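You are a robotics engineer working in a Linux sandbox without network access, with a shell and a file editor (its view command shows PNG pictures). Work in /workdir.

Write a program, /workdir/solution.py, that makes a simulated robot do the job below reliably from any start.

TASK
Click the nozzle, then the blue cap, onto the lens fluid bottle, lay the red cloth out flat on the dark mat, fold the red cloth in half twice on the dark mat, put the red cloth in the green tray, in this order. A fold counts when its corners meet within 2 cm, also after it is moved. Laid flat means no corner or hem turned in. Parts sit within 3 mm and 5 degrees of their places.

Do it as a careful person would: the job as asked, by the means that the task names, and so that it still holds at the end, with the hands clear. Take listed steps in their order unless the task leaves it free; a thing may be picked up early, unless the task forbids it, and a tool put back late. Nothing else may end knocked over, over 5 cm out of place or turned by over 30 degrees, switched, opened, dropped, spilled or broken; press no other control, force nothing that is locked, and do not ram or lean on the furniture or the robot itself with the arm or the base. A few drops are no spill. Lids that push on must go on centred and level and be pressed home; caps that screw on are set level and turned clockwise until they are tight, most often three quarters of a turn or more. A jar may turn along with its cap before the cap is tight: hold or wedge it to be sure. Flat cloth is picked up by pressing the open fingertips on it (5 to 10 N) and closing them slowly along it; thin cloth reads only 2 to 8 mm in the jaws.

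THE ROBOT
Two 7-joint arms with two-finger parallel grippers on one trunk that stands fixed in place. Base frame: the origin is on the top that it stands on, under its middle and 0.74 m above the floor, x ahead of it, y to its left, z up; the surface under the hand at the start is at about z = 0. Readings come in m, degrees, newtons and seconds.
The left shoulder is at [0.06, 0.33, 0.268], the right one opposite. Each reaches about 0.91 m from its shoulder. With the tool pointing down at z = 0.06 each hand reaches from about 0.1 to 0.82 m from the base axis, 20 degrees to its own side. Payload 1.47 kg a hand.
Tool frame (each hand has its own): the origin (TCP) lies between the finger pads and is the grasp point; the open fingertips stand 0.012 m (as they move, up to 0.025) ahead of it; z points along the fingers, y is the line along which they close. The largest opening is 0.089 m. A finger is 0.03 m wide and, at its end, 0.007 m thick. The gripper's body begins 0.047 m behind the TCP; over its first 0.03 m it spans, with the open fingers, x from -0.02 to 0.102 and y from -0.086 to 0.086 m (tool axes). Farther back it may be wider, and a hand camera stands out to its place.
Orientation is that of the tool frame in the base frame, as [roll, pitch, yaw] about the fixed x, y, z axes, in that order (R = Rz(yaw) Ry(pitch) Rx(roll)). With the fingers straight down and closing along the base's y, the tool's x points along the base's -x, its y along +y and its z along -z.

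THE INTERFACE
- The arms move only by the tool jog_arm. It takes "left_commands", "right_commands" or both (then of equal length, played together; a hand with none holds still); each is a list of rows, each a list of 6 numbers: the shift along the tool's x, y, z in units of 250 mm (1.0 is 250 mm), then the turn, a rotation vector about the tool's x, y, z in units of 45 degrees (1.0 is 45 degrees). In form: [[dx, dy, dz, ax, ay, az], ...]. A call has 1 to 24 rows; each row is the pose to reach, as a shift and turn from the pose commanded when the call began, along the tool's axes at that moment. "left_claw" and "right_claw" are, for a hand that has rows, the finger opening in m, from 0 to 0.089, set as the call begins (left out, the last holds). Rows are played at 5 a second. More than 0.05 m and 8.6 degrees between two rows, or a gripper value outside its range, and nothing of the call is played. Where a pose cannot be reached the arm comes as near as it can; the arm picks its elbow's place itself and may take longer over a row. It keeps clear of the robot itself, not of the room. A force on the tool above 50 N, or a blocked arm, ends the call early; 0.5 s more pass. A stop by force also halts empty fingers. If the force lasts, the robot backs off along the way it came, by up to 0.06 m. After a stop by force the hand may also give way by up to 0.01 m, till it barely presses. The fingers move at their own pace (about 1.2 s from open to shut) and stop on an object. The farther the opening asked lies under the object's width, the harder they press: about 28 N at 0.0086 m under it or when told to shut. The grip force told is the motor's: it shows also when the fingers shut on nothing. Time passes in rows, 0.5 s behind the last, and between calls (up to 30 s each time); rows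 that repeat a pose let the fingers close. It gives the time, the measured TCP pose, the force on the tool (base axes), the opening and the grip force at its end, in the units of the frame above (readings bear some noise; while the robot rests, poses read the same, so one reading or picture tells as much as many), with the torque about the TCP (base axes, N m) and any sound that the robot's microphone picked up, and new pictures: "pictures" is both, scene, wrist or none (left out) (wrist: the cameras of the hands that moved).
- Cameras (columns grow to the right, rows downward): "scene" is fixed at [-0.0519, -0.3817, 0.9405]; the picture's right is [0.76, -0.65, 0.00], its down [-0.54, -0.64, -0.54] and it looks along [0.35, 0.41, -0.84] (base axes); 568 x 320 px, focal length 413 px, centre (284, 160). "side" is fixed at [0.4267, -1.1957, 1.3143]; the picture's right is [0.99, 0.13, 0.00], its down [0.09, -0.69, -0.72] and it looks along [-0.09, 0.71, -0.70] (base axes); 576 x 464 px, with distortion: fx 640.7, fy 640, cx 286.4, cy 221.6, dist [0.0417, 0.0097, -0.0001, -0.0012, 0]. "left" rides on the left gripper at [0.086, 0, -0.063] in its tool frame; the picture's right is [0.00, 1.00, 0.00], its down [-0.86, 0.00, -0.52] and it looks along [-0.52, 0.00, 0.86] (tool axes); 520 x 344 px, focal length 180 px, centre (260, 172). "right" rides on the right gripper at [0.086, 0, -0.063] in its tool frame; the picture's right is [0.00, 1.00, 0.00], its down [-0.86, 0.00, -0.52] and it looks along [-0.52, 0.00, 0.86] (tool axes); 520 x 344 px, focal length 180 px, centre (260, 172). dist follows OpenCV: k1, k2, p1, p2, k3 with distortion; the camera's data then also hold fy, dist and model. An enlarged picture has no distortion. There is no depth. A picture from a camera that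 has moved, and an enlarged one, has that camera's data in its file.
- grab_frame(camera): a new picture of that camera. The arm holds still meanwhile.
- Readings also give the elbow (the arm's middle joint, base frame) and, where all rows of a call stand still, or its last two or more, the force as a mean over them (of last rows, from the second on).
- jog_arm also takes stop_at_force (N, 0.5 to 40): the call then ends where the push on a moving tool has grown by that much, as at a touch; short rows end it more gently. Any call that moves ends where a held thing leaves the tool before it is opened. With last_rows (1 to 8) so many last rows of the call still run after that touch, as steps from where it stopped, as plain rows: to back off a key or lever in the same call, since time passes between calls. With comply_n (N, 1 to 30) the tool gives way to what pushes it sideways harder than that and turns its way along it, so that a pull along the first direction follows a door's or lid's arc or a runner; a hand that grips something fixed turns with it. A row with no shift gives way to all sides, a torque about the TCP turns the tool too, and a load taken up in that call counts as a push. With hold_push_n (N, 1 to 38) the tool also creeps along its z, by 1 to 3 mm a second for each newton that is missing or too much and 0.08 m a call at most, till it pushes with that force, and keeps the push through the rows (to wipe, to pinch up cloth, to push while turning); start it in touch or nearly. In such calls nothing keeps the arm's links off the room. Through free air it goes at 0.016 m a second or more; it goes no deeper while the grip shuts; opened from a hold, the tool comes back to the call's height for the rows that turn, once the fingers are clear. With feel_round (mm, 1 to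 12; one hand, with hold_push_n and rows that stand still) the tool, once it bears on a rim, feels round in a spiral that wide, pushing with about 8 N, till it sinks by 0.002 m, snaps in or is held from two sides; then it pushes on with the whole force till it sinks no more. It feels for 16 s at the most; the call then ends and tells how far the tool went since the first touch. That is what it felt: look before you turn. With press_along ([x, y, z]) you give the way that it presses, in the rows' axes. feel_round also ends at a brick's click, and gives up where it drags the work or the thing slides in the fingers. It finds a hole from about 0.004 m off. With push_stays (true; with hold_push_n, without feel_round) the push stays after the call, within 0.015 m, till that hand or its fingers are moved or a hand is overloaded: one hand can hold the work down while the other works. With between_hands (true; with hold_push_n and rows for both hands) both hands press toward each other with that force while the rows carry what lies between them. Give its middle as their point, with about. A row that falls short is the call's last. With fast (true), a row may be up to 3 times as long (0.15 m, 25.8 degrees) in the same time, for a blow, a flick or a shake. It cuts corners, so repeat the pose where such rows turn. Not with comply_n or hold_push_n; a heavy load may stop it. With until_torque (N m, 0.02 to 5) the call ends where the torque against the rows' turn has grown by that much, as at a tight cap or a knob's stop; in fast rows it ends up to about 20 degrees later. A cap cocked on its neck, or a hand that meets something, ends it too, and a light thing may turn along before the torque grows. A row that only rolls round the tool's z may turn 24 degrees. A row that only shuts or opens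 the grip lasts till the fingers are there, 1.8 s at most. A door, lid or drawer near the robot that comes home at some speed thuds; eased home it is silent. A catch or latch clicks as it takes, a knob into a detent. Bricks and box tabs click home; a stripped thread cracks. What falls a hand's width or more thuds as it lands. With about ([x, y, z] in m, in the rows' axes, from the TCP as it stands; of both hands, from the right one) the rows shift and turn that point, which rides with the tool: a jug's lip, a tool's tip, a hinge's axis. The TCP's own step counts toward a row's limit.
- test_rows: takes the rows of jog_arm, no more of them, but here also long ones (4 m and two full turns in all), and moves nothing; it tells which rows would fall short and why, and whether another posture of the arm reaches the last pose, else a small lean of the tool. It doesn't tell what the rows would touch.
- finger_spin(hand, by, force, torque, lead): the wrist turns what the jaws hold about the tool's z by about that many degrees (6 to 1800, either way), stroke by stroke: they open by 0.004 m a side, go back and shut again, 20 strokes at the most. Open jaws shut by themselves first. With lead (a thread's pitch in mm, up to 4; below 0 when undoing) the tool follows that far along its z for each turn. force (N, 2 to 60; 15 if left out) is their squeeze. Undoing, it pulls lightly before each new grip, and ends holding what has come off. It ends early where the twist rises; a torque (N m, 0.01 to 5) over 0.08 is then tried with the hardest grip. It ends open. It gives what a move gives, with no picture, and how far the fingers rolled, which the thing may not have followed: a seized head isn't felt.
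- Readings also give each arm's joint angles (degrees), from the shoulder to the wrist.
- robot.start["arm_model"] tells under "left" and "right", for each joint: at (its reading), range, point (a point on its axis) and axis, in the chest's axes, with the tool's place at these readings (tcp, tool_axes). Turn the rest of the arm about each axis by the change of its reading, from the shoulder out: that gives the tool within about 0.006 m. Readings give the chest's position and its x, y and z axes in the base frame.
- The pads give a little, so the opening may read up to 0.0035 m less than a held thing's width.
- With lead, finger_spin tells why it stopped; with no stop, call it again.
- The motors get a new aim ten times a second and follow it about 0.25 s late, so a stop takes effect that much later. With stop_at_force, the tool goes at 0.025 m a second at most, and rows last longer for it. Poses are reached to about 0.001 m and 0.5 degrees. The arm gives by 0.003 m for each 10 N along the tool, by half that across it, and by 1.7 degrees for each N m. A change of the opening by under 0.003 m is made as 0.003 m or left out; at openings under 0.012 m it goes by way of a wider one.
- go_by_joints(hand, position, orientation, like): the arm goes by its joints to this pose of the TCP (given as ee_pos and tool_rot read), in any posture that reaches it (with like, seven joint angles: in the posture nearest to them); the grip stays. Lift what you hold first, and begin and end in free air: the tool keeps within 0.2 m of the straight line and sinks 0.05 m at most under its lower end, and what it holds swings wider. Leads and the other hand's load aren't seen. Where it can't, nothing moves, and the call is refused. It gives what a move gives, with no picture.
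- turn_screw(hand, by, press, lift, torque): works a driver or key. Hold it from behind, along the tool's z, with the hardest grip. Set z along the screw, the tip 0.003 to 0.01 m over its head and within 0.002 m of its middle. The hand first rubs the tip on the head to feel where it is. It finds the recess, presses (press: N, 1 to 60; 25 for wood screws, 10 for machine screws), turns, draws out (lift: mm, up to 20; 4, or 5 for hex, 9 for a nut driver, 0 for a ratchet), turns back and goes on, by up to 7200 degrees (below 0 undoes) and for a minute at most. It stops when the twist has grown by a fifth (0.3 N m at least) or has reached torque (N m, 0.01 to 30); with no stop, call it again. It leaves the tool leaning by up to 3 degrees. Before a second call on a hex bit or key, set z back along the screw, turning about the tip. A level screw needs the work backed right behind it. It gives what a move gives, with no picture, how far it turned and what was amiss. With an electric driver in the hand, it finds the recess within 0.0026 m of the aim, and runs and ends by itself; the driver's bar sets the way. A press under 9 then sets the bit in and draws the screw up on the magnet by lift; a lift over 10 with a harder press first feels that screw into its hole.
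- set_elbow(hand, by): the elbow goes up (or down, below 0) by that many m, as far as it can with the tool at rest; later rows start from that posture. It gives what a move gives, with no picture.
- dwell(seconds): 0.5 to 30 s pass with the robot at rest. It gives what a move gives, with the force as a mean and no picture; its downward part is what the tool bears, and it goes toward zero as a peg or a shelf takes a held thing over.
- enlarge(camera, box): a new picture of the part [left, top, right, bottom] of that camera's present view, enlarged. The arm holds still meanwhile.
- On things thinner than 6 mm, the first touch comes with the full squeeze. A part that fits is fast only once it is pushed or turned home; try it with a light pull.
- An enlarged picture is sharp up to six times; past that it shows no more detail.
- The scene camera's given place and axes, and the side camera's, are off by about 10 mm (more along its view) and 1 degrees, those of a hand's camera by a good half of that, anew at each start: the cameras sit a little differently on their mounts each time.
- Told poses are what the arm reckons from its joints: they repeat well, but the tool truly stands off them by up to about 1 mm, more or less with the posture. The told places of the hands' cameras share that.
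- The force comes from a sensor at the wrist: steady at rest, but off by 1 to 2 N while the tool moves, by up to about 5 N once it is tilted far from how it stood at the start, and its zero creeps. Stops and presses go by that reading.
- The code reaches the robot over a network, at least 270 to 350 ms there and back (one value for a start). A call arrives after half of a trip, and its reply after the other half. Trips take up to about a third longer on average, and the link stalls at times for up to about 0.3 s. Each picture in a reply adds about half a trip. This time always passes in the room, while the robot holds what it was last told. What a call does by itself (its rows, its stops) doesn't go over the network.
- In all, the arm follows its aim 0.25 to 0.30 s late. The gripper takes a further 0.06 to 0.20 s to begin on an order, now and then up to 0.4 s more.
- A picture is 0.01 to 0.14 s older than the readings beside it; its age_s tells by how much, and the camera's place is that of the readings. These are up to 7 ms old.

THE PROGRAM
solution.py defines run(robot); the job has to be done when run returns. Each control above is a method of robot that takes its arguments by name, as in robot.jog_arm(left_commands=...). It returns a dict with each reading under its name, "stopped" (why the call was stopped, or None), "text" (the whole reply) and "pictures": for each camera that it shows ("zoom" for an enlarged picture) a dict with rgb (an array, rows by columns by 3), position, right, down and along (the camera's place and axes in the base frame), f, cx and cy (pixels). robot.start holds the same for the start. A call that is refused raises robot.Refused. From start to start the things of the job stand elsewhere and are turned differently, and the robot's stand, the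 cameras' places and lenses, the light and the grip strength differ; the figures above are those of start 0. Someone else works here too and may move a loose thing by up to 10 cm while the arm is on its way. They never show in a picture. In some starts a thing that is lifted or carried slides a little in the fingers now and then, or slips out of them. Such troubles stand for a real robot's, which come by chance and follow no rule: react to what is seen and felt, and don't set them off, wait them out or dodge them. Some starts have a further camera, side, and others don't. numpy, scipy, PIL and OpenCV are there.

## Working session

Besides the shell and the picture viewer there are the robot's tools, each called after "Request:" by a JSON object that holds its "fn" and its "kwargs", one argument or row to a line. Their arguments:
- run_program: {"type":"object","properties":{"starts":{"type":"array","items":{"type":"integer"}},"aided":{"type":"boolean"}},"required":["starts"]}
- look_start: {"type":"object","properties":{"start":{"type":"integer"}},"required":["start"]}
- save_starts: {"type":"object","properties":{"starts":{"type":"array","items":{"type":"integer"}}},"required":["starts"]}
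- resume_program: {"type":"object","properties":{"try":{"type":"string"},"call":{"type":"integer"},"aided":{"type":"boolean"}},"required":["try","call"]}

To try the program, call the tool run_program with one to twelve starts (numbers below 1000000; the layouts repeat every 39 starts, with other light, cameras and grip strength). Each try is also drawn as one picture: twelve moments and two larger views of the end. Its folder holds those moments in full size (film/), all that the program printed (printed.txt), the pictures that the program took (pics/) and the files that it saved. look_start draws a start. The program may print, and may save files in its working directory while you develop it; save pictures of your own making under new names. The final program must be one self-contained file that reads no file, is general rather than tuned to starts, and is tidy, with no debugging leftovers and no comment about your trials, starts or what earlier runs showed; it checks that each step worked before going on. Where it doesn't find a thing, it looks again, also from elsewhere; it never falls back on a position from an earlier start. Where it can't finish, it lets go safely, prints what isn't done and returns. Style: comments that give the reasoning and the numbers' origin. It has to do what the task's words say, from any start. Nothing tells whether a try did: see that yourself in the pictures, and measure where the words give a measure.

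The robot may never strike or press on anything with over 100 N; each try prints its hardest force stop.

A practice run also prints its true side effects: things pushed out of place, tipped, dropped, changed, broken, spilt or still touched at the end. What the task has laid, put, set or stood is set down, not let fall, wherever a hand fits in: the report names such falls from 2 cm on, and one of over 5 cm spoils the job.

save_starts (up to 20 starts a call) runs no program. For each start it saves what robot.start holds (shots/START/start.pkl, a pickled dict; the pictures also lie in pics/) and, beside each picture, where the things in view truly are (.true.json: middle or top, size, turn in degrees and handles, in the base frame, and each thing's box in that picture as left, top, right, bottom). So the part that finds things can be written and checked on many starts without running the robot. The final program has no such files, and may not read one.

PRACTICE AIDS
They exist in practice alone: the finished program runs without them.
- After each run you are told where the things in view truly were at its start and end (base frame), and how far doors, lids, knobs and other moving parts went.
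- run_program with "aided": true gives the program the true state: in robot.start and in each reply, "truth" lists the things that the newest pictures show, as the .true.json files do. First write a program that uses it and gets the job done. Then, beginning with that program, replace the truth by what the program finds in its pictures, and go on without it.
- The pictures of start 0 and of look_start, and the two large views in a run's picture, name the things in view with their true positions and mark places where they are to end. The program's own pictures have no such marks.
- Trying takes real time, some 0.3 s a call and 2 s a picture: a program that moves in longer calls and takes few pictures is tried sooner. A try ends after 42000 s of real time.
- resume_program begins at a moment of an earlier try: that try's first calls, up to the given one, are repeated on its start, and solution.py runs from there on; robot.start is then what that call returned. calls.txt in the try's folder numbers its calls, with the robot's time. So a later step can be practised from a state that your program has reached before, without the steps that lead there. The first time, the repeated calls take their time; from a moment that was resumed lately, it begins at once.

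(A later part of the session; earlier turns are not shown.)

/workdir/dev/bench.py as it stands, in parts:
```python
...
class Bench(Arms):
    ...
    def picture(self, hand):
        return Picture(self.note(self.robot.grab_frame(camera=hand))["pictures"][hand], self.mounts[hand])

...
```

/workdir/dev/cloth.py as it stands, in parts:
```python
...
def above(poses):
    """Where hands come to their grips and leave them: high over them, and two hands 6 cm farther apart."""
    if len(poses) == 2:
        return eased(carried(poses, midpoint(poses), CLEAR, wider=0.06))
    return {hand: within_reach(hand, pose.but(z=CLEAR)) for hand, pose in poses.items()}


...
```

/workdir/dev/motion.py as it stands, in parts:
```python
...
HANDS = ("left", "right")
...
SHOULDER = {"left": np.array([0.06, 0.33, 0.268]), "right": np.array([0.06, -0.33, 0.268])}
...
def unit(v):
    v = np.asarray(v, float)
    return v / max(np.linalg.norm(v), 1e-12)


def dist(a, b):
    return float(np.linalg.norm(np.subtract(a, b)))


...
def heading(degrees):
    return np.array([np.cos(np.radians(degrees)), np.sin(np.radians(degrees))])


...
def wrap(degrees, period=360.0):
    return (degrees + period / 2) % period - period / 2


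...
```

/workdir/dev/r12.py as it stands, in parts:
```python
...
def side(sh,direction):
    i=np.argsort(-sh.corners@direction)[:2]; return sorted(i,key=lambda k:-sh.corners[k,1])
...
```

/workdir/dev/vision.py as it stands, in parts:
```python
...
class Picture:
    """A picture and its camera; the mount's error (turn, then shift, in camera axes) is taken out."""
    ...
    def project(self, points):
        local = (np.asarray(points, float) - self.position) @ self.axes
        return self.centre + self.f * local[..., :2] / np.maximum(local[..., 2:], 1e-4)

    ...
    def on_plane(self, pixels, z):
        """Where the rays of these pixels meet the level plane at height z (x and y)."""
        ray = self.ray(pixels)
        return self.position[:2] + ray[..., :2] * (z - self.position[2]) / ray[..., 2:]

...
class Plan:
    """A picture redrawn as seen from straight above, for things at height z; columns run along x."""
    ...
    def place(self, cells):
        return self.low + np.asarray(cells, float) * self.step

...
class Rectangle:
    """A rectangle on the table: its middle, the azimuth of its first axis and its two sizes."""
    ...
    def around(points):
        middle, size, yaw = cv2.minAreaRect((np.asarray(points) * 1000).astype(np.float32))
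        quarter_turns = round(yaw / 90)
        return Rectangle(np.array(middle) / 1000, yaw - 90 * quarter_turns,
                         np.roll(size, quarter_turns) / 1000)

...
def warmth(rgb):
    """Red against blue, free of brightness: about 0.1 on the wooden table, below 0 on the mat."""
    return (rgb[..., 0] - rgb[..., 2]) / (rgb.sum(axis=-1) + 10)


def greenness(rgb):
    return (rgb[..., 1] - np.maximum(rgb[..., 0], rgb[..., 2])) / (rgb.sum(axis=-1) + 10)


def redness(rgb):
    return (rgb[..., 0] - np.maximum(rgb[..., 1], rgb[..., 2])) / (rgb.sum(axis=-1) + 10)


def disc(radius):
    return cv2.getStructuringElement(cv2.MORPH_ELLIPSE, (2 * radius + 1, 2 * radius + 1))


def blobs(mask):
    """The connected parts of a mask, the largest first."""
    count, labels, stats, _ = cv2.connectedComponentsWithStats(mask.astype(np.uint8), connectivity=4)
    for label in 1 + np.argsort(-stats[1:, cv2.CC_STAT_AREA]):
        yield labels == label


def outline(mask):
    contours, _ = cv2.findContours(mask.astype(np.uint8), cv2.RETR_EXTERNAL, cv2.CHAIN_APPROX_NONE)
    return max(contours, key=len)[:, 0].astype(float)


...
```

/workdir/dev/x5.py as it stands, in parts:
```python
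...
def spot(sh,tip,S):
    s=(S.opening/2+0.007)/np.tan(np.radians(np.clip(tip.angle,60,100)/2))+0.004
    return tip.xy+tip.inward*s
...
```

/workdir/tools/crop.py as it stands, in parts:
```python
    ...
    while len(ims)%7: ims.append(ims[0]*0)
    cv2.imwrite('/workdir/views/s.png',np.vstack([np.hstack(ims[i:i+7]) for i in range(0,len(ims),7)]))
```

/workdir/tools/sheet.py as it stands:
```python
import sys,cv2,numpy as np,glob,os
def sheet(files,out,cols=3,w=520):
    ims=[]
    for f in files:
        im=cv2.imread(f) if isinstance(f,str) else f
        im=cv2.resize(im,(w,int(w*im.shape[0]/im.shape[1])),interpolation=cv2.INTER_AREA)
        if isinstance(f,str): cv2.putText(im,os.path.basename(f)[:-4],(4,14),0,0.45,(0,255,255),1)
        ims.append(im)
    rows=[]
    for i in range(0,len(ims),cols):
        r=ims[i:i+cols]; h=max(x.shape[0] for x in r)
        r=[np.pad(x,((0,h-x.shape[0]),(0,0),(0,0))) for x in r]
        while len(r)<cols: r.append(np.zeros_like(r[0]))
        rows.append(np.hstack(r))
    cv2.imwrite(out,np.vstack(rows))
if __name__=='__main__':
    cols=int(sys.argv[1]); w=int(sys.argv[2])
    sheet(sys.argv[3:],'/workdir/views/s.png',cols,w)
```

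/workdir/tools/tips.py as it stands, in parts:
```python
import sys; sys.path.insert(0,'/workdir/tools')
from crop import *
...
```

```bash
cd /workdir
tail -8 runs/004_start0/printed.txt | cut -c1-250; cat runs/034_start4/pics/004_right.json; cat > tools/common.py <<'E'
import json,glob,os,pickle,sys,numpy as np,cv2
def load(*parts):
    g={}
    exec(''.join(open(f'/workdir/dev/{p}.py').read() for p in parts),g); return g
def truth(s):
    T={}
    for f in glob.glob(f'/workdir/shots/{int(s)%39}/pics/*.true.json'):
        for q in json.load(open(f))['things']: T.setdefault(q['name'],q)
    return T
def pic(f):
    d=json.load(open(f[:-4]+'.json')); d={k:(np.array(v) if isinstance(v,list) else v) for k,v in d.items()}; d['rgb']=cv2.imread(f)[:,:,::-1].copy(); return d
def surveys():
    for d in sorted(glob.glob('/workdir/runs/0[123]*')):
        if not os.path.exists(d+'/calib.pkl'): continue
        fs=[f for f in sorted(glob.glob(d+'/pics/0*_right.png')) if not os.path.basename(f).startswith('000')][:3]
        if len(fs)==3: yield d,int(d.split('start')[-1]),pickle.load(open(d+'/calib.pkl','rb')),fs
E
python3 -c "
import sys; sys.path.insert(0,'tools')
from common import *
L=list(surveys()); print(len(L),sorted({s%39 for _,s,_,_ in L}))"
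```

```text
left_tool_rot: [-179.9, -0.1, -90.3]
left_contact_force: [0.1, 0.0, 0.3]
left_wrist_torque: [0.01, 0.01, 0.0]
left_grip_width: 0.0889
left_grasp_force: 0.1
left_joint angles: [5.4, -37.4, 0.4, 137.9, 0.3, 79.4, -84.6]
left_elbow: [-0.0761, 0.3428, 0.5331
[{'name': 'lens fluid bottle', 'centre': [0.313, -0.087, 0.037], 'size': [0.048, 0.048, 0.074], 'yaw': -71.0, 'tilt': 0, 'foot_top_z': [0.0, 0.074]}, {'name': 'white dropper nozzle', 'centre': [0.264, -0.052, 0.014], 'size': [0.027, 0.027, 0.028], 'y
{"position": [0.3592, 0.0007, 0.3603], "right": [-0.9851, -0.1723, -0.0034], "down": [-0.1663, 0.9452, 0.2811], "along": [-0.0452, 0.2774, -0.9596], "f": 180.4, "cx": 260.0, "cy": 172.0, "age_s": 0.016}58 [0, 1, 2, 3, 4, 5, 6, 7, 8, 9, 10, 11, 12, 13, 14, 15, 16, 19, 21, 22, 23, 26, 30]
```

```bash
cd /workdir && grep -o "\[{'name'.*" runs/004_start0/printed.txt | tail -1 | cut -c1-500; cat > /tmp/p1.py <<'E'
import sys; sys.path.insert(0,'/workdir/tools')
from common import *
g=load('motion','vision'); globals().update(g)
ims=[]; seen=set()
for d,s,(mounts,mid,yaw,size),fs in surveys():
    if s in seen: continue
    seen.add(s); T=truth(s)
    p=Plan(Picture(pic(fs[1]),mounts['right']),(-0.03,-0.32),(0.5,0.16),0.002,0.02)
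    rgb=p.rgb; w=warmth(rgb)
    a=np.clip(rgb,0,255).astype(np.uint8)[::-1,:,::-1]*p.seen[::-1,:,None]
    b=cv2.cvtColor(np.clip(128+w*800,0,255).astype(np.uint8),cv2.COLOR_GRAY2BGR)[::-1]*p.seen[::-1,:,None]
    im=np.ascontiguousarray(np.hstack([a,b])); cv2.putText(im,str(s),(4,14),0,0.5,(0,255,255),1); ims.append(im)
ims=ims[:28]+[0*ims[0]]*(28-len(ims[:28]))
cv2.imwrite('/workdir/views/s.png',np.vstack([np.hstack(ims[i:i+4]) for i in range(0,28,4)]))
E
python3 /tmp/p1.py
```

```text
[{'name': 'lens fluid bottle', 'centre': [0.313, -0.087, 0.037], 'size': [0.048, 0.048, 0.074], 'yaw': -71.0, 'tilt': 0, 'foot_top_z': [0.0, 0.074]}, {'name': 'white dropper nozzle', 'centre': [0.264, -0.052, 0.014], 'size': [0.027, 0.027, 0.028], 'yaw': 146.0, 'tilt': 0, 'foot_top_z': [0.0, 0.028]}, {'name': 'blue dropper cap', 'centre': [0.304, -0.191, 0.012], 'size': [0.024, 0.024, 0.02], 'yaw': -59.0, 'tilt': 90, 'foot_top_z': [-0.004, 0.029]}]Traceback (most recent call last):
  File "/tmp/p1.py", line 5, in <module>
    for d,s,(mounts,mid,yaw,size),fs in surveys():
            ^^^^^^^^^^^^^^^^^^^^^
ValueError: too many values to unpack (expected 4)
```

View /workdir/views/s.png

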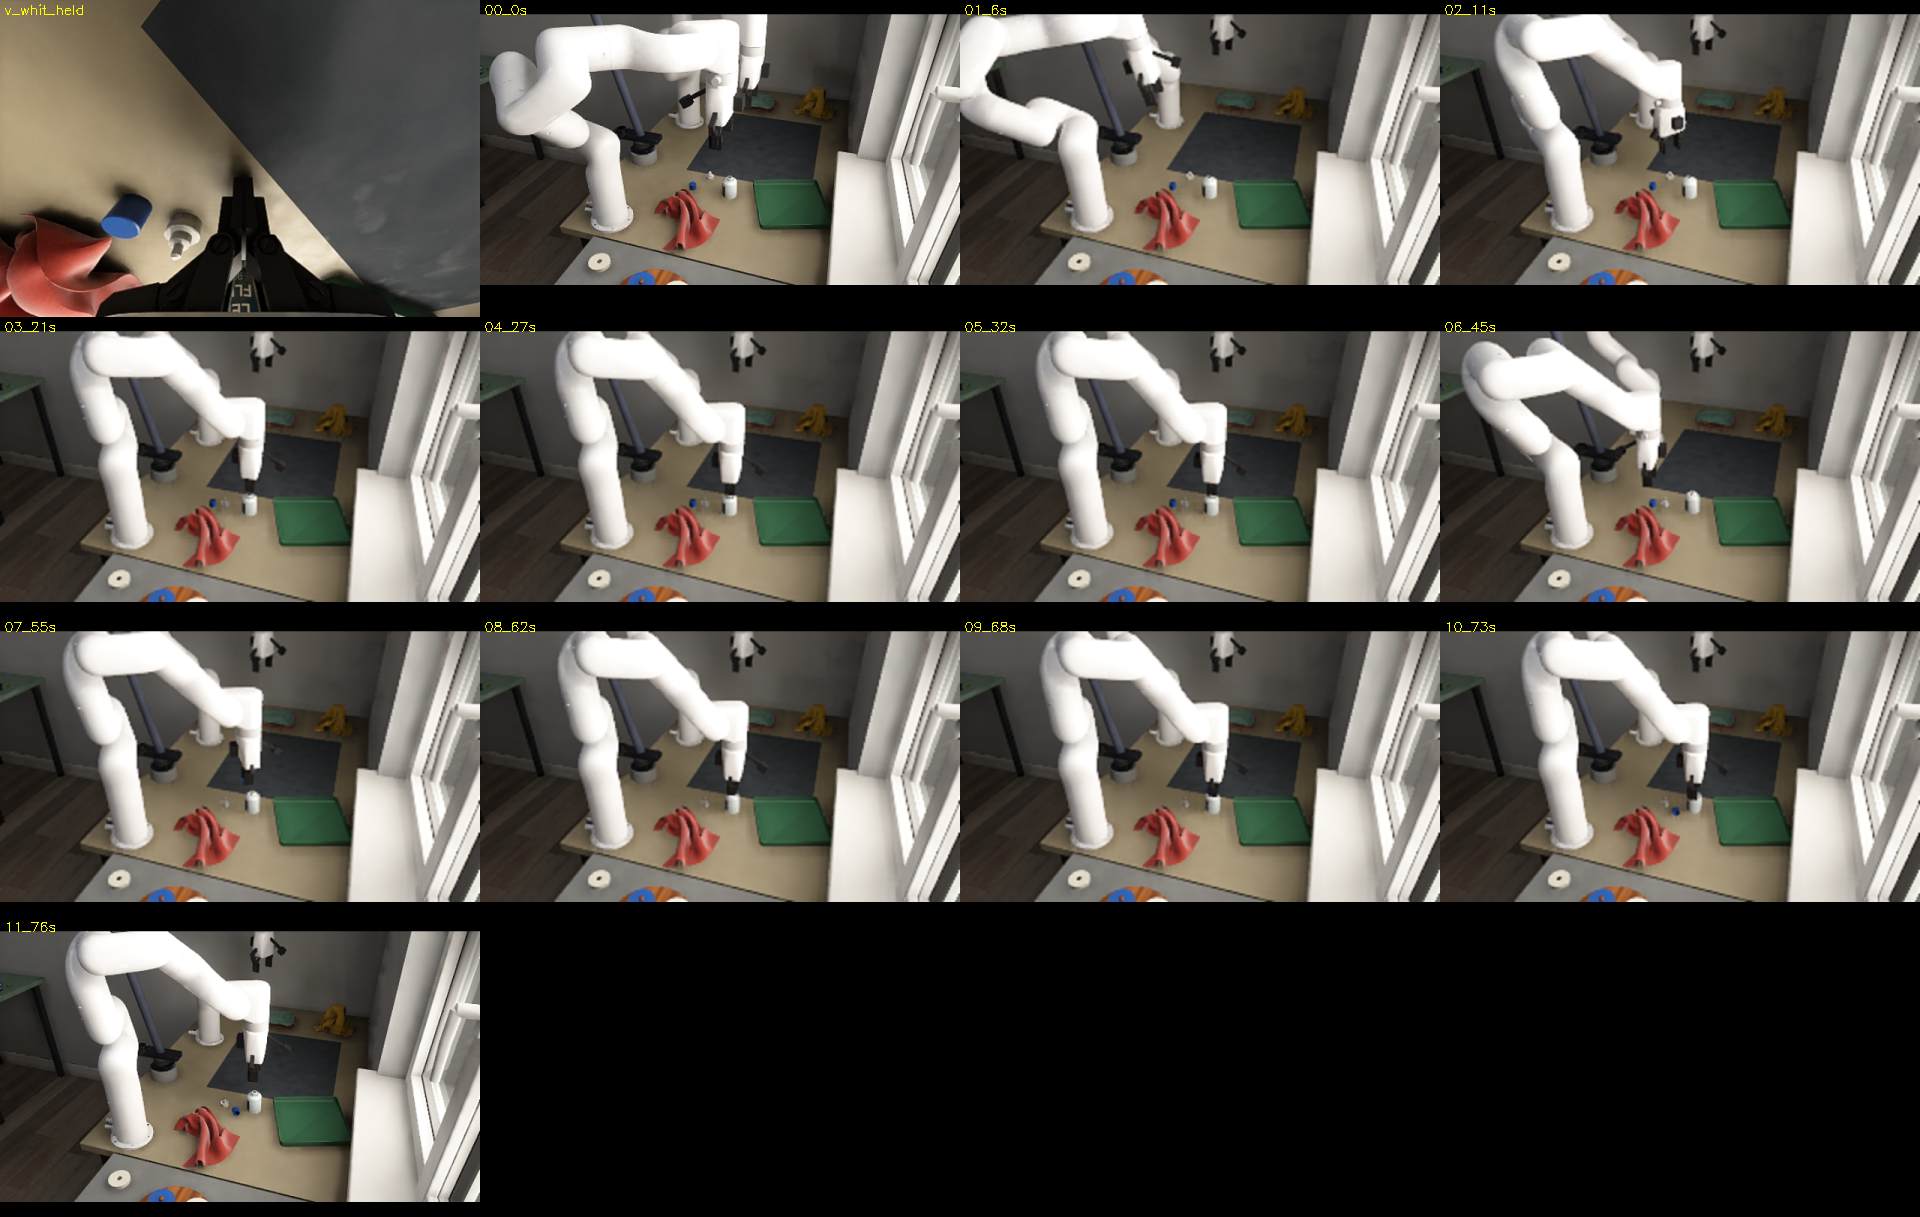

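```bash
cd /workdir && sed -i "s/pickle.load(open(d+'\/calib.pkl','rb')),fs/pickle.load(open(d+'\/calib.pkl','rb'))[:4],fs/" tools/common.py && python3 /tmp/p1.py
```

```text
(no output)
```

View /workdir/views/s.png

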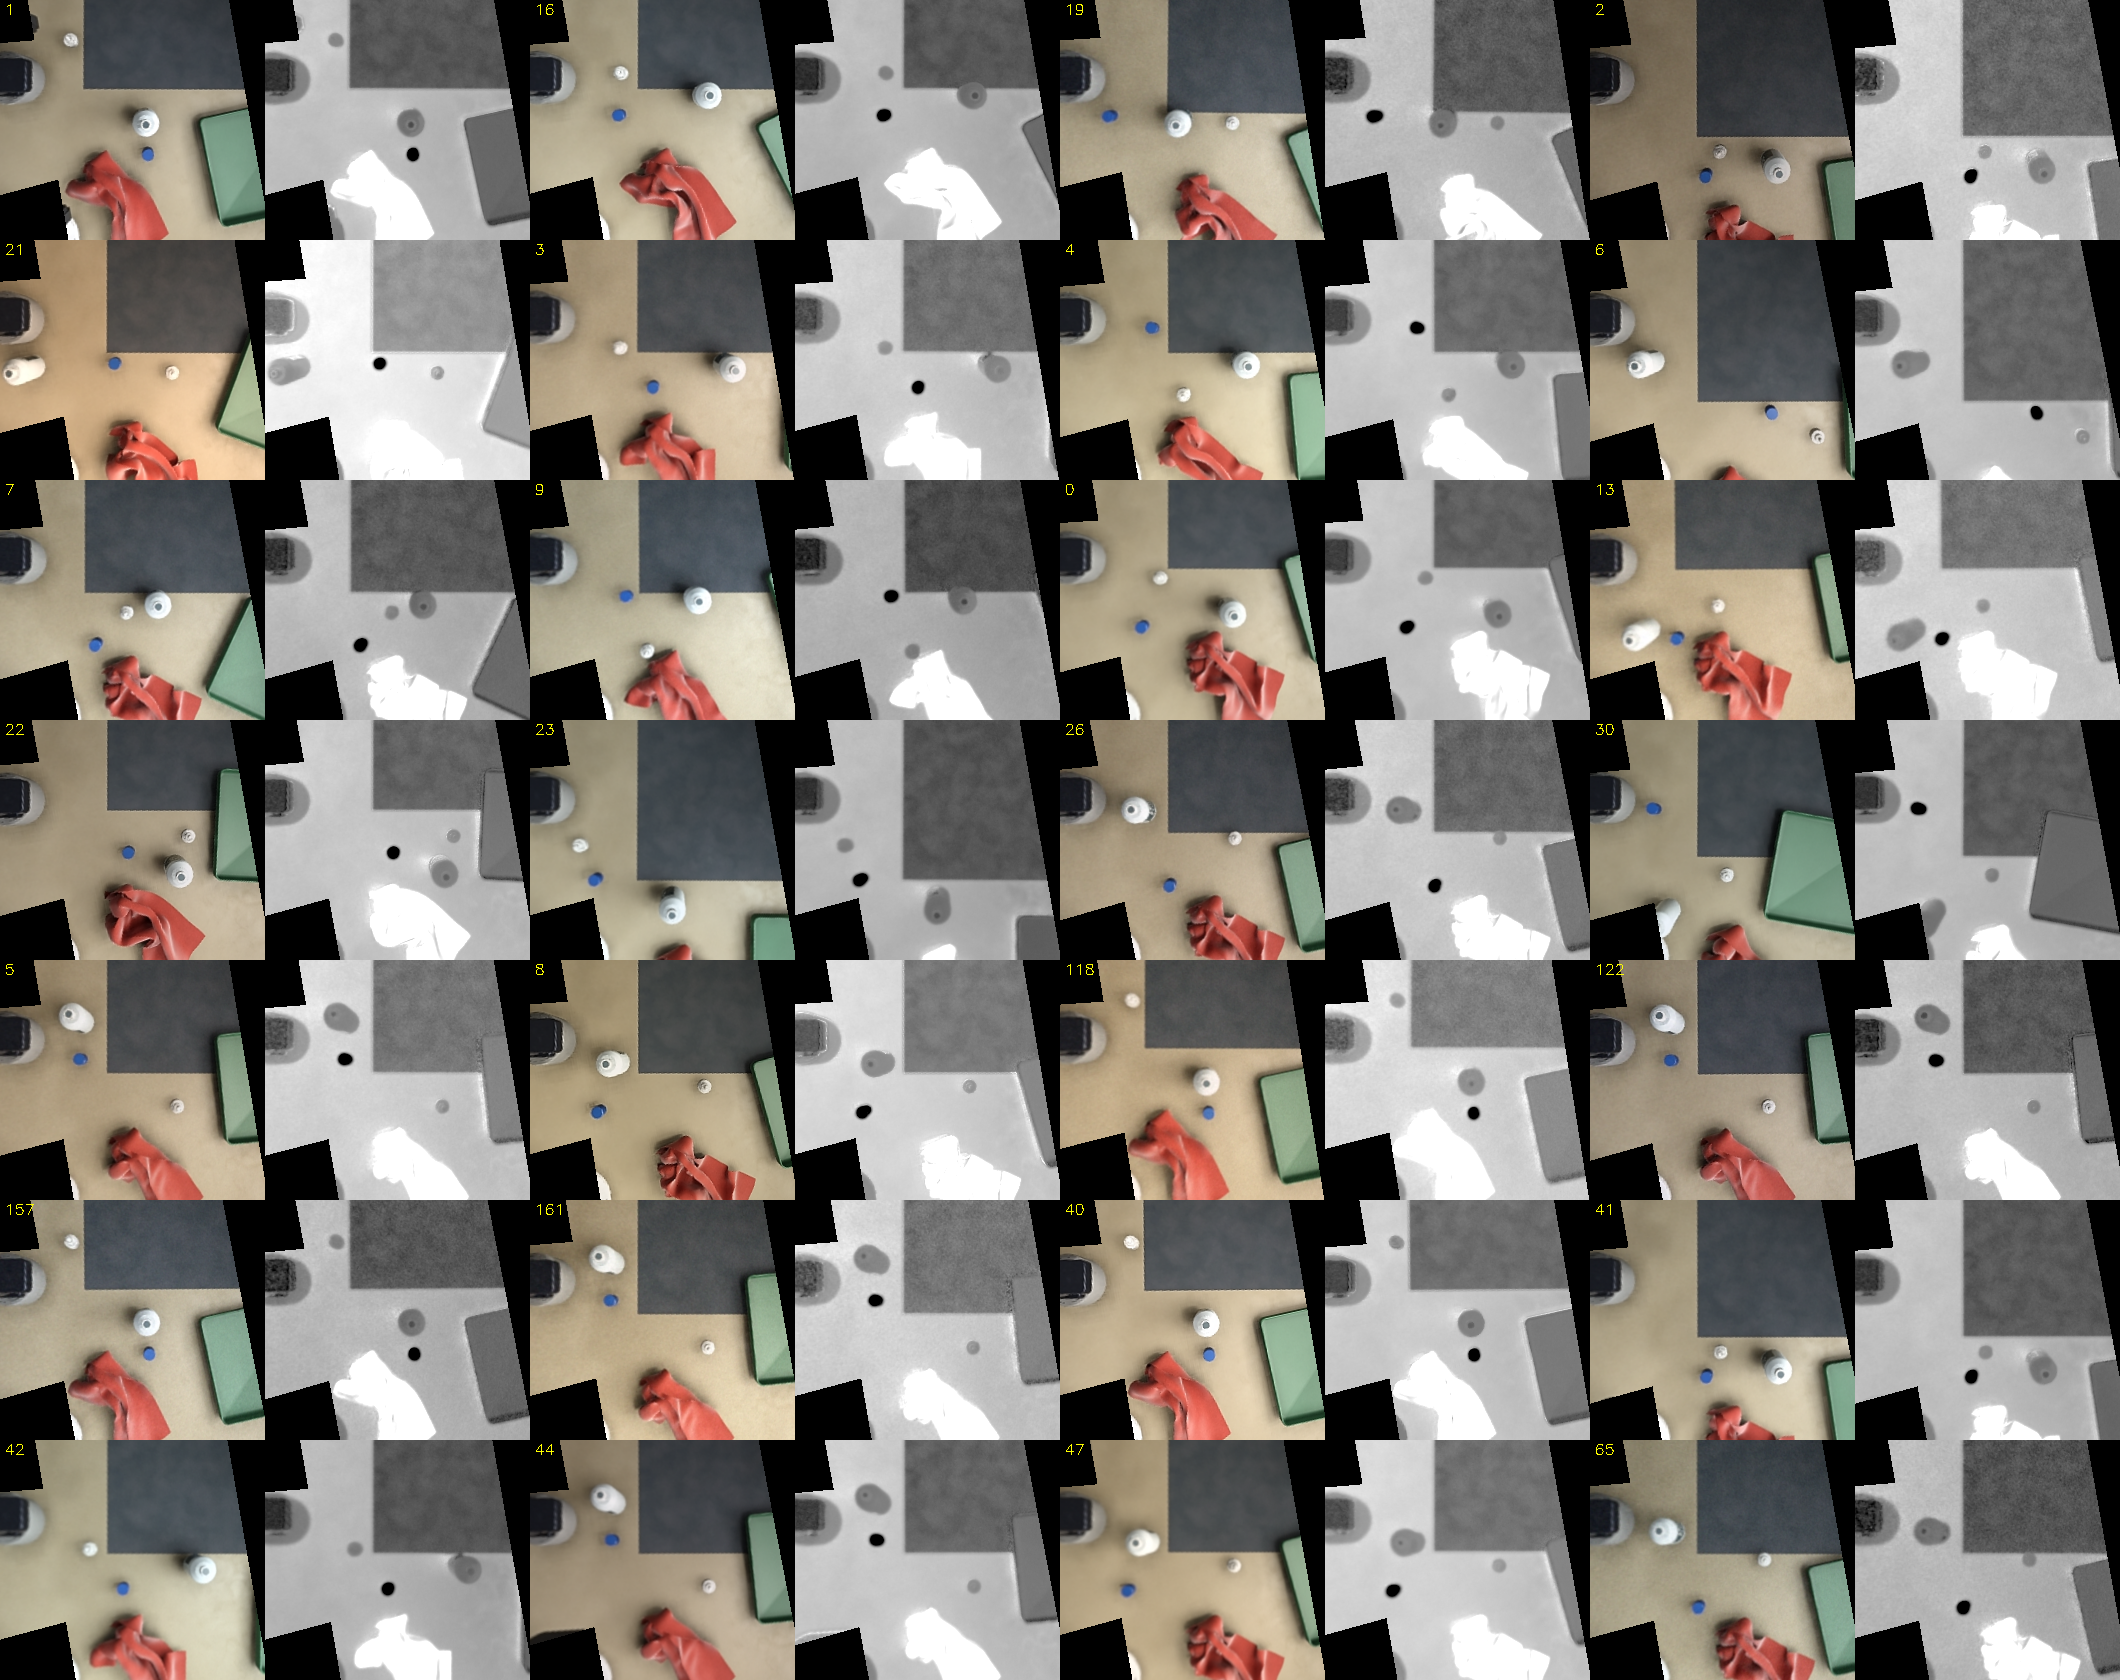

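```bash
cd /workdir && cat > dev/things.py <<'E'


class Part:
    """A small round part. Its rim is the edge, of this radius and height, that stands out from above."""

    def __init__(self, name, radius, rim, height):
        self.name, self.radius, self.rim, self.height = name, radius, rim, height


BOTTLE = Part("bottle", 0.024, 0.057, 0.074)
NOZZLE = Part("nozzle", 0.0135, 0.013, 0.028)
CAP = Part("cap", 0.012, 0.0195, 0.020)
TRAY_SIZE, TRAY_HEIGHT = 0.222, 0.022


def blueness(rgb):
    return (rgb[..., 2] - rgb[..., :2].max(axis=-1)) / (rgb.sum(axis=-1) + 10)


def part_mask(plan, part):
    """Where the plan has the part's colour: deep blue, or paler and less warm than what lies around."""
    rgb = cv2.GaussianBlur(plan.rgb, (0, 0), 0.0012 / plan.step)
    if part is CAP:
        return (blueness(rgb) > 0.13) & plan.seen
    pale, box = rgb.min(axis=-1), np.ones((int(0.075 / plan.step),) * 2, np.uint8)
    ground = cv2.morphologyEx(np.where(plan.seen, pale, 255), cv2.MORPH_OPEN, box)
    warm = np.percentile(warmth(rgb)[plan.seen & (redness(rgb) < 0.13)], 85)
    mask = (pale > 1.15 * ground + 5) & (pale > 0.6 * np.percentile(pale[plan.seen], 90)) & plan.seen \
        & (warmth(rgb) < warm - 0.045) & (greenness(rgb) < 0.035) & (blueness(rgb) < 0.1)
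    return ndimage.binary_fill_holes(cv2.morphologyEx(mask.astype(np.uint8), cv2.MORPH_CLOSE, disc(1)))


def spot_part(picture, part, mat):
    """Rough places of patches on the work table with the part's colour and size, the likeliest first."""
    plan = Plan(picture, (-0.08, mat.middle[1] - 0.62), (0.72, mat.middle[1] + 0.3), 0.002, part.rim)
    spots = []
    for blob in itertools.islice(blobs(part_mask(plan, part)), 25):
        depth = cv2.distanceTransform(blob.astype(np.uint8), cv2.DIST_L2, 5) * plan.step
        xy = plan.place(np.argwhere(depth > 0.85 * depth.max()).mean(axis=0)[::-1])
        thick, wide = depth.max() / part.radius, np.sqrt(blob.sum() / np.pi) * plan.step / part.radius
        cut = (cv2.dilate(blob.astype(np.uint8), disc(2)) & ~plan.seen).any()
        robot = min(dist(xy, foot[:2]) for foot in SHOULDER.values()) < 0.095 or dist(xy, 0) < 0.065
        if 0.55 < thick < 1.35 and 0.75 < wide < 1.55 and not robot and not cut:
            spots.append((abs(np.log(thick)) + abs(np.log(wide / 1.05)), xy))
    return [xy for _, xy in sorted(spots, key=lambda spot: spot[0])]


def spot_tray(picture, mat):
    """The tray, if the picture shows all of it: a green square of its size."""
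    plan = Plan(picture, (0.1, mat.middle[1] - 0.72), (0.8, mat.middle[1] + 0.1), 0.002, TRAY_HEIGHT)
    green = (greenness(cv2.GaussianBlur(plan.rgb, (0, 0), 0.7)) > 0.03) & plan.seen
    for blob in itertools.islice(blobs(cv2.morphologyEx(green.astype(np.uint8), cv2.MORPH_OPEN, disc(1))), 3):
        tray = Rectangle.around(plan.place(outline(blob)))
        if np.abs(tray.size - TRAY_SIZE).max() < 0.015:
            return Rectangle(tray.middle, tray.yaw, (TRAY_SIZE, TRAY_SIZE))
    return None
E
cat > /tmp/p2.py <<'E'
import sys; sys.path.insert(0,'/workdir/tools')
from common import *
g=load('motion','vision','things'); globals().update(g)
N={BOTTLE:'lens fluid bottle',NOZZLE:'white dropper nozzle',CAP:'blue dropper cap'}
import collections; st=collections.Counter(); errs=collections.defaultdict(list); seen=set()
for d,s,(mounts,mid,yaw,size),fs in surveys():
    if s in seen: continue
    seen.add(s); T=truth(s); mat=Rectangle(mid,yaw,size); out=[]
    for part in N:
        r=''
        for k,f in enumerate(fs):
            c=spot_part(Picture(pic(f),mounts['right']),part,mat); e=[dist(x,T[N[part]]['centre'][:2]) for x in c]
            r+='-' if not c else 'o' if e[0]<0.02 else 'X'
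            if c and e[0]<0.02: errs[part.name].append(e[0])
            bad=[x.round(2).tolist() for x,q in zip(c,e) if q>0.02]
            if bad: r+=str(bad)
        out.append(r)
    r=''
    for f in fs:
        t=spot_tray(Picture(pic(f),mounts['right']),mat); r+=' -' if t is None else ' %.0f/%.0f'%(1000*dist(t.middle,T['green tray']['centre'][:2]),wrap(t.yaw-T['green tray']['yaw'],90))
    print(s,*out,r)
print({k:(np.mean(v).round(4),np.max(v).round(4)) for k,v in errs.items()})
E
python3 /tmp/p2.py
```

```text
1 o[[0.07, 0.0]]oo ooo ooo  - - 3/-0
16 o[[0.08, 0.0]]oo[[0.07, 0.0]] ooo ooo  - - -
19 o[[0.08, 0.0]]o[[0.07, -0.0]]o[[0.07, 0.01]] oo- ooo  - - -
2 X[[0.07, -0.0]]oo ooo ooo  - - -
21 o[[0.07, -0.0]]oo oo[[0.43, -0.21]]- ooo  - - 8/0
3 o[[0.08, 0.0]]o[[0.07, -0.0]]o[[0.07, 0.0]] ooo ooo  - - -
4 o[[0.08, -0.0]]X[[0.07, -0.0]]o[[0.07, 0.0]] ooo ooo  - - 6/-0
6 o[[0.07, -0.0]]o[[0.07, -0.01]]o[[0.07, 0.0]] -oo -oo  - - -
7 o[[0.08, -0.0]]o[[0.07, -0.0]]o[[0.07, 0.01]] ooo ooo  - - -
9 o[[0.08, -0.0]]o[[0.07, -0.01]]o[[0.07, 0.0]] -oo ooo  - - -
0 o[[0.08, 0.0]]oo[[0.07, 0.01]] ooo ooo  - - -
13 X[[0.09, -0.14], [0.08, -0.0]]oo[[0.07, 0.0]] ooo ooo  - - 9/2
22 o[[0.07, -0.0]]oo ooo ooo  2/1 - 3/1
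23 X[[0.07, -0.0]]o[[0.07, -0.01]]o[[0.07, 0.0]] ooo ooo  - - -
26 o[[0.08, -0.0]]oo[[0.07, 0.0]] o[[0.4, -0.06]]oo ooo  - - 6/-0
30 X[[0.07, 0.0]]X[[0.29, -0.46], [0.07, -0.0]]X[[0.07, 0.0]] ooo ooo  - - 4/-0
5 o[[0.07, -0.0]]oo[[0.07, 0.0]] ooo ooo  - - 6/-0
8 o[[0.72, 0.14], [0.08, -0.0]]oo[[0.07, 0.0]] ooo ooo  - - 7/1
118 o[[0.08, 0.0]]o[[0.07, -0.0]]o[[0.07, 0.01]] ooo ooo  - - 6/-0
122 o[[0.08, -0.0]]o[[0.43, -0.14]]o[[0.07, 0.0]] oo[[0.44, -0.16]]o ooo  - - 3/0
157 o[[0.08, -0.0]]oo[[0.07, 0.0]] ooo ooo  - - 6/1
161 o[[0.08, -0.01]]o[[0.07, -0.01]]o[[0.07, 0.0]] ooo ooo  - - 5/-0
40 o[[0.08, -0.0]]oo[[0.07, 0.0]] ooo ooo  - - 4/1
41 X[[0.07, -0.0]]oo[[0.07, 0.0]] ooo ooo  - - -
42 o[[0.07, -0.0], [0.72, -0.01]]oX[[0.07, 0.0]] ooo ooo  - - -
44 o[[0.08, -0.01]]oo[[0.07, 0.0]] ooo ooo  - - 5/0
47 o[[0.08, 0.0]]oo[[0.07, 0.0]] o-o ooo  - - 11/1
65 o[[0.07, -0.01]]oo ooo ooo  - - 3/-0
79 o[[0.08, 0.0]]oo ooo ooo  - - 5/-0
83 o[[0.08, -0.0]]o[[0.07, -0.01]]o[[0.07, 0.0]] ooo ooo  - - 7/1
10 o[[0.07, -0.0]]oo[[0.07, -0.0]] ooo ooo  - - 1/1
11 o[[0.08, -0.0]]o[[0.07, -0.01]]o[[0.07, 0.0]] ooo ooo  - - 8/1
12 o[[0.08, -0.0]]oo[[0.07, 0.0]] ooo ooo  - - 2/-0
14 X[[0.08, -0.0]]oo[[0.07, 0.0]] ooo ooo  - - 5/1
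15 X[[0.08, -0.01]]X[[0.26, -0.46], [0.07, -0.01]]X[[0.07, 0.0]] -oo ooo  - - 3/1
{'bottle': (np.float64(0.0046), np.float64(0.0179)), 'nozzle': (np.float64(0.0037), np.float64(0.0084)), 'cap': (np.float64(0.0034), np.float64(0.0074))}
```

```bash
cd /workdir && cat > dev/things.py <<'E'


class Part:
    """A small round part, given by (height, radius) pairs up its side."""

    def __init__(self, name, profile):
        self.name, self.profile = name, np.array(profile)
        self.radius, self.height = self.profile[:, 1].max(), self.profile[-1, 0]
        self.rim = self.profile[self.profile[:, 1] == self.radius][-1, 0]

    def silhouette(self, picture, foot, axis=(0, 0, 1)):
        """Pixels on the part's outline, with its foot and axis so, and the outward direction at each."""
        a = unit(np.cross(axis, (0.3, 0.9, 0.2)))
        ring = np.array([heading(angle) for angle in range(0, 360, 8)]) @ [a, np.cross(axis, a)]
        rings = np.array([picture.project(foot + height * np.asarray(axis) + radius * ring) for height, radius in self.profile])
        low = rings.min(axis=(0, 1))
        scale = 300 / np.ptp(rings, axis=(0, 1)).max()
        canvas = np.zeros((310, 310), np.uint8)
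        for pair in zip(rings, rings[1:]):
            cv2.fillConvexPoly(canvas, cv2.convexHull(np.rint((np.vstack(pair) - low) * scale + 4).astype(np.int32)), 1)
        line = ndimage.gaussian_filter1d(outline(canvas), 2, axis=0, mode="wrap")
        along = (np.roll(line, -2, axis=0) - np.roll(line, 2, axis=0))[::8]
        return (line[::8] - 4) / scale + low, along[:, ::-1] * (-1, 1) / np.linalg.norm(along, axis=1, keepdims=True)

    def match(self, picture, foot, reach, axis=(0, 0, 1)):
        """Shift the part level, by up to `reach`, till its outline lies on edges of the picture.

        Returns the foot's place and the share of the outline that has an edge under it.
        """
        foot, light = np.array(foot, float), np.log(picture.rgb.astype(np.float32) + 12)
        for span in (reach, 0.002, 0.0006):
            pixels, normals = self.silhouette(picture, foot, axis)
            middle = picture.project(foot + self.rim / 2 * np.asarray(axis))
            per_metre = picture.f / dist(foot, picture.position)
            step = span * per_metre / 14
            blurred = cv2.GaussianBlur(light, (0, 0), max(0.6 * step, 1.0))
            shifts = np.mgrid[-14:15, -14:15].reshape(2, -1).T * step
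            across = normals * max(step, 0.0004 * per_metre)
            inner, outer = (cv2.remap(blurred, (pixels + shifts[:, None] + side * across).astype(np.float32), None,
                                      cv2.INTER_LINEAR, borderMode=cv2.BORDER_REPLICATE) for side in (-1, 1))
            contrast = np.linalg.norm(inner - outer, axis=-1)
            best = np.argmax(np.sqrt(np.minimum(contrast, 1.0)).mean(axis=1))
            z = foot[2] + self.rim / 2 * axis[2]
            foot[:2] += picture.on_plane(middle + shifts[best], z) - picture.on_plane(middle, z)
        return foot, float(np.mean(contrast[best] > 0.12))


BOTTLE = Part("bottle", [(0.001, 0.024), (0.057, 0.024), (0.065, 0.016), (0.066, 0.008), (0.074, 0.008)])
NOZZLE = Part("nozzle", [(0, 0.0135), (0.0125, 0.0135), (0.013, 0.008), (0.019, 0.008), (0.0195, 0.0035), (0.028, 0.003)])
CAP = Part("blue cap", [(0, 0.012), (0.0193, 0.012), (0.02, 0.0113)])
TRAY_SIZE, TRAY_HEIGHT = 0.222, 0.022
# The feet of the robot's arms and of its camera mast: place, radius and height.
FEET = [(SHOULDER[hand][:2], radius, height) for hand in HANDS for radius, height in ((0.066, 0.03), (0.052, 0.27))] \
    + [(np.zeros(2), 0.058, 0.05)]


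def blueness(rgb):
    return (rgb[..., 2] - rgb[..., :2].max(axis=-1)) / (rgb.sum(axis=-1) + 10)


def spot_part(picture, part, mat):
    """Rough places of patches on the work table with the part's colour and size, the likeliest first."""
    plan = Plan(picture, (-0.08, mat.middle[1] - 0.61), mat.middle + (0.27, 0.3), 0.002, part.rim)
    rgb, free = cv2.GaussianBlur(plan.rgb, (0, 0), 0.6), plan.seen.copy()
    sight = plan.place(np.moveaxis(np.indices(free.shape)[::-1], 0, -1)) - picture.position[:2]
    for xy, radius, height in FEET:
        for z in np.linspace(0, height, 12):
            passing = picture.position[:2] + sight * (picture.position[2] - z) / (picture.position[2] - part.rim)
            free &= np.linalg.norm(passing - xy, axis=-1) > radius
    if not free.any():
        return []
    mask = blueness(rgb) > 0.13
    if part is not CAP:
        # White is paler than what lies around it, and less warm than the table.
        pale = rgb.min(axis=-1)
        ground = cv2.morphologyEx(np.where(plan.seen, pale, 255), cv2.MORPH_OPEN, np.ones((37, 37), np.uint8))
        warm = np.percentile(np.where(redness(rgb) < 0.13, warmth(rgb), 0)[free], 85)
        mask = (pale > 1.15 * ground + 5) & (pale > 0.6 * np.percentile(pale[free], 90)) & ~mask \
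            & (warmth(rgb) < warm - 0.045) & (greenness(rgb) < 0.035)
    mask = ndimage.binary_fill_holes(cv2.morphologyEx((mask & free).astype(np.uint8), cv2.MORPH_CLOSE, disc(1)))
    spots = []
    for blob in itertools.islice(blobs(mask), 25):
        depth = cv2.distanceTransform(blob.astype(np.uint8), cv2.DIST_L2, 5) * plan.step
        thick, wide = depth.max() / part.radius, np.sqrt(blob.sum() / np.pi) * plan.step / part.radius
        if 0.55 < thick < 1.35 and 0.75 < wide < 1.55 and not (cv2.dilate(blob.astype(np.uint8), disc(2)) & ~plan.seen).any():
            spots.append((abs(np.log(thick)) + abs(np.log(wide / 1.05)),
                          plan.place(np.argwhere(depth > 0.85 * depth.max()).mean(axis=0)[::-1])))
    return [xy for _, xy in sorted(spots, key=lambda spot: spot[0])]


def spot_tray(picture, mat):
    """The rectangle around the largest green patch beside the mat, or None."""
    plan = Plan(picture, (0.1, mat.middle[1] - 0.72), (0.8, mat.middle[1] + 0.1), 0.002, TRAY_HEIGHT)
    green = (greenness(cv2.GaussianBlur(plan.rgb, (0, 0), 0.7)) > 0.03) & plan.seen
    patch = next(blobs(cv2.morphologyEx(green.astype(np.uint8), cv2.MORPH_OPEN, disc(1))), None)
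    if patch is None or patch.sum() * plan.step ** 2 < 0.006:
        return None
    return Rectangle.around(plan.place(outline(patch)))
E
sed -i "s/r+=' -' if t is None else ' %.0f\/%.0f'%(/r+=' -' if t is None or np.abs(t.size-0.222).max()>0.015 else ' %.0f\/%.0f'%(/" /tmp/p2.py; python3 /tmp/p2.py | cut -c1-150 | awk '/X|\[|-.*ooo.*-.*oo|bottle/ || $2!="ooo"'
```

```text
2 -oo ooo ooo  - - -
21 ooo oo[[0.43, -0.21]]o ooo  - - 8/0
4 o-o ooo ooo  - - 6/-0
13 X[[0.09, -0.14]]oo ooo ooo  - - 9/2
23 -oo ooo ooo  - - -
26 ooo o[[0.4, -0.06]]oo ooo  - - 6/-0
30 --- ooo ooo  - - 4/-0
122 oo[[0.43, -0.14]]o oo[[0.44, -0.16]]o ooo  - - 3/0
41 -oo ooo ooo  - - -
14 -oo ooo ooo  - - 5/1
15 --- -oo ooo  - - 3/1
{'bottle': (np.float64(0.0047), np.float64(0.0179)), 'nozzle': (np.float64(0.0035), np.float64(0.0084)), 'blue cap': (np.float64(0.0035), np.float64(0
```

```bash
cd /workdir && python3 - <<'E'
import sys; sys.path.insert(0,'/workdir/tools')
from common import *
from sheet import sheet
F=[];seen=set()
for d,s,c,fs in surveys():
    if s in (15,30) and s not in seen: seen.add(s); F+=fs+[sorted(glob.glob(d+'/pics/0*_right.png'))[4]]
sheet(F,'/workdir/views/s.png',4,480)
E
```

```text
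(no output)
```

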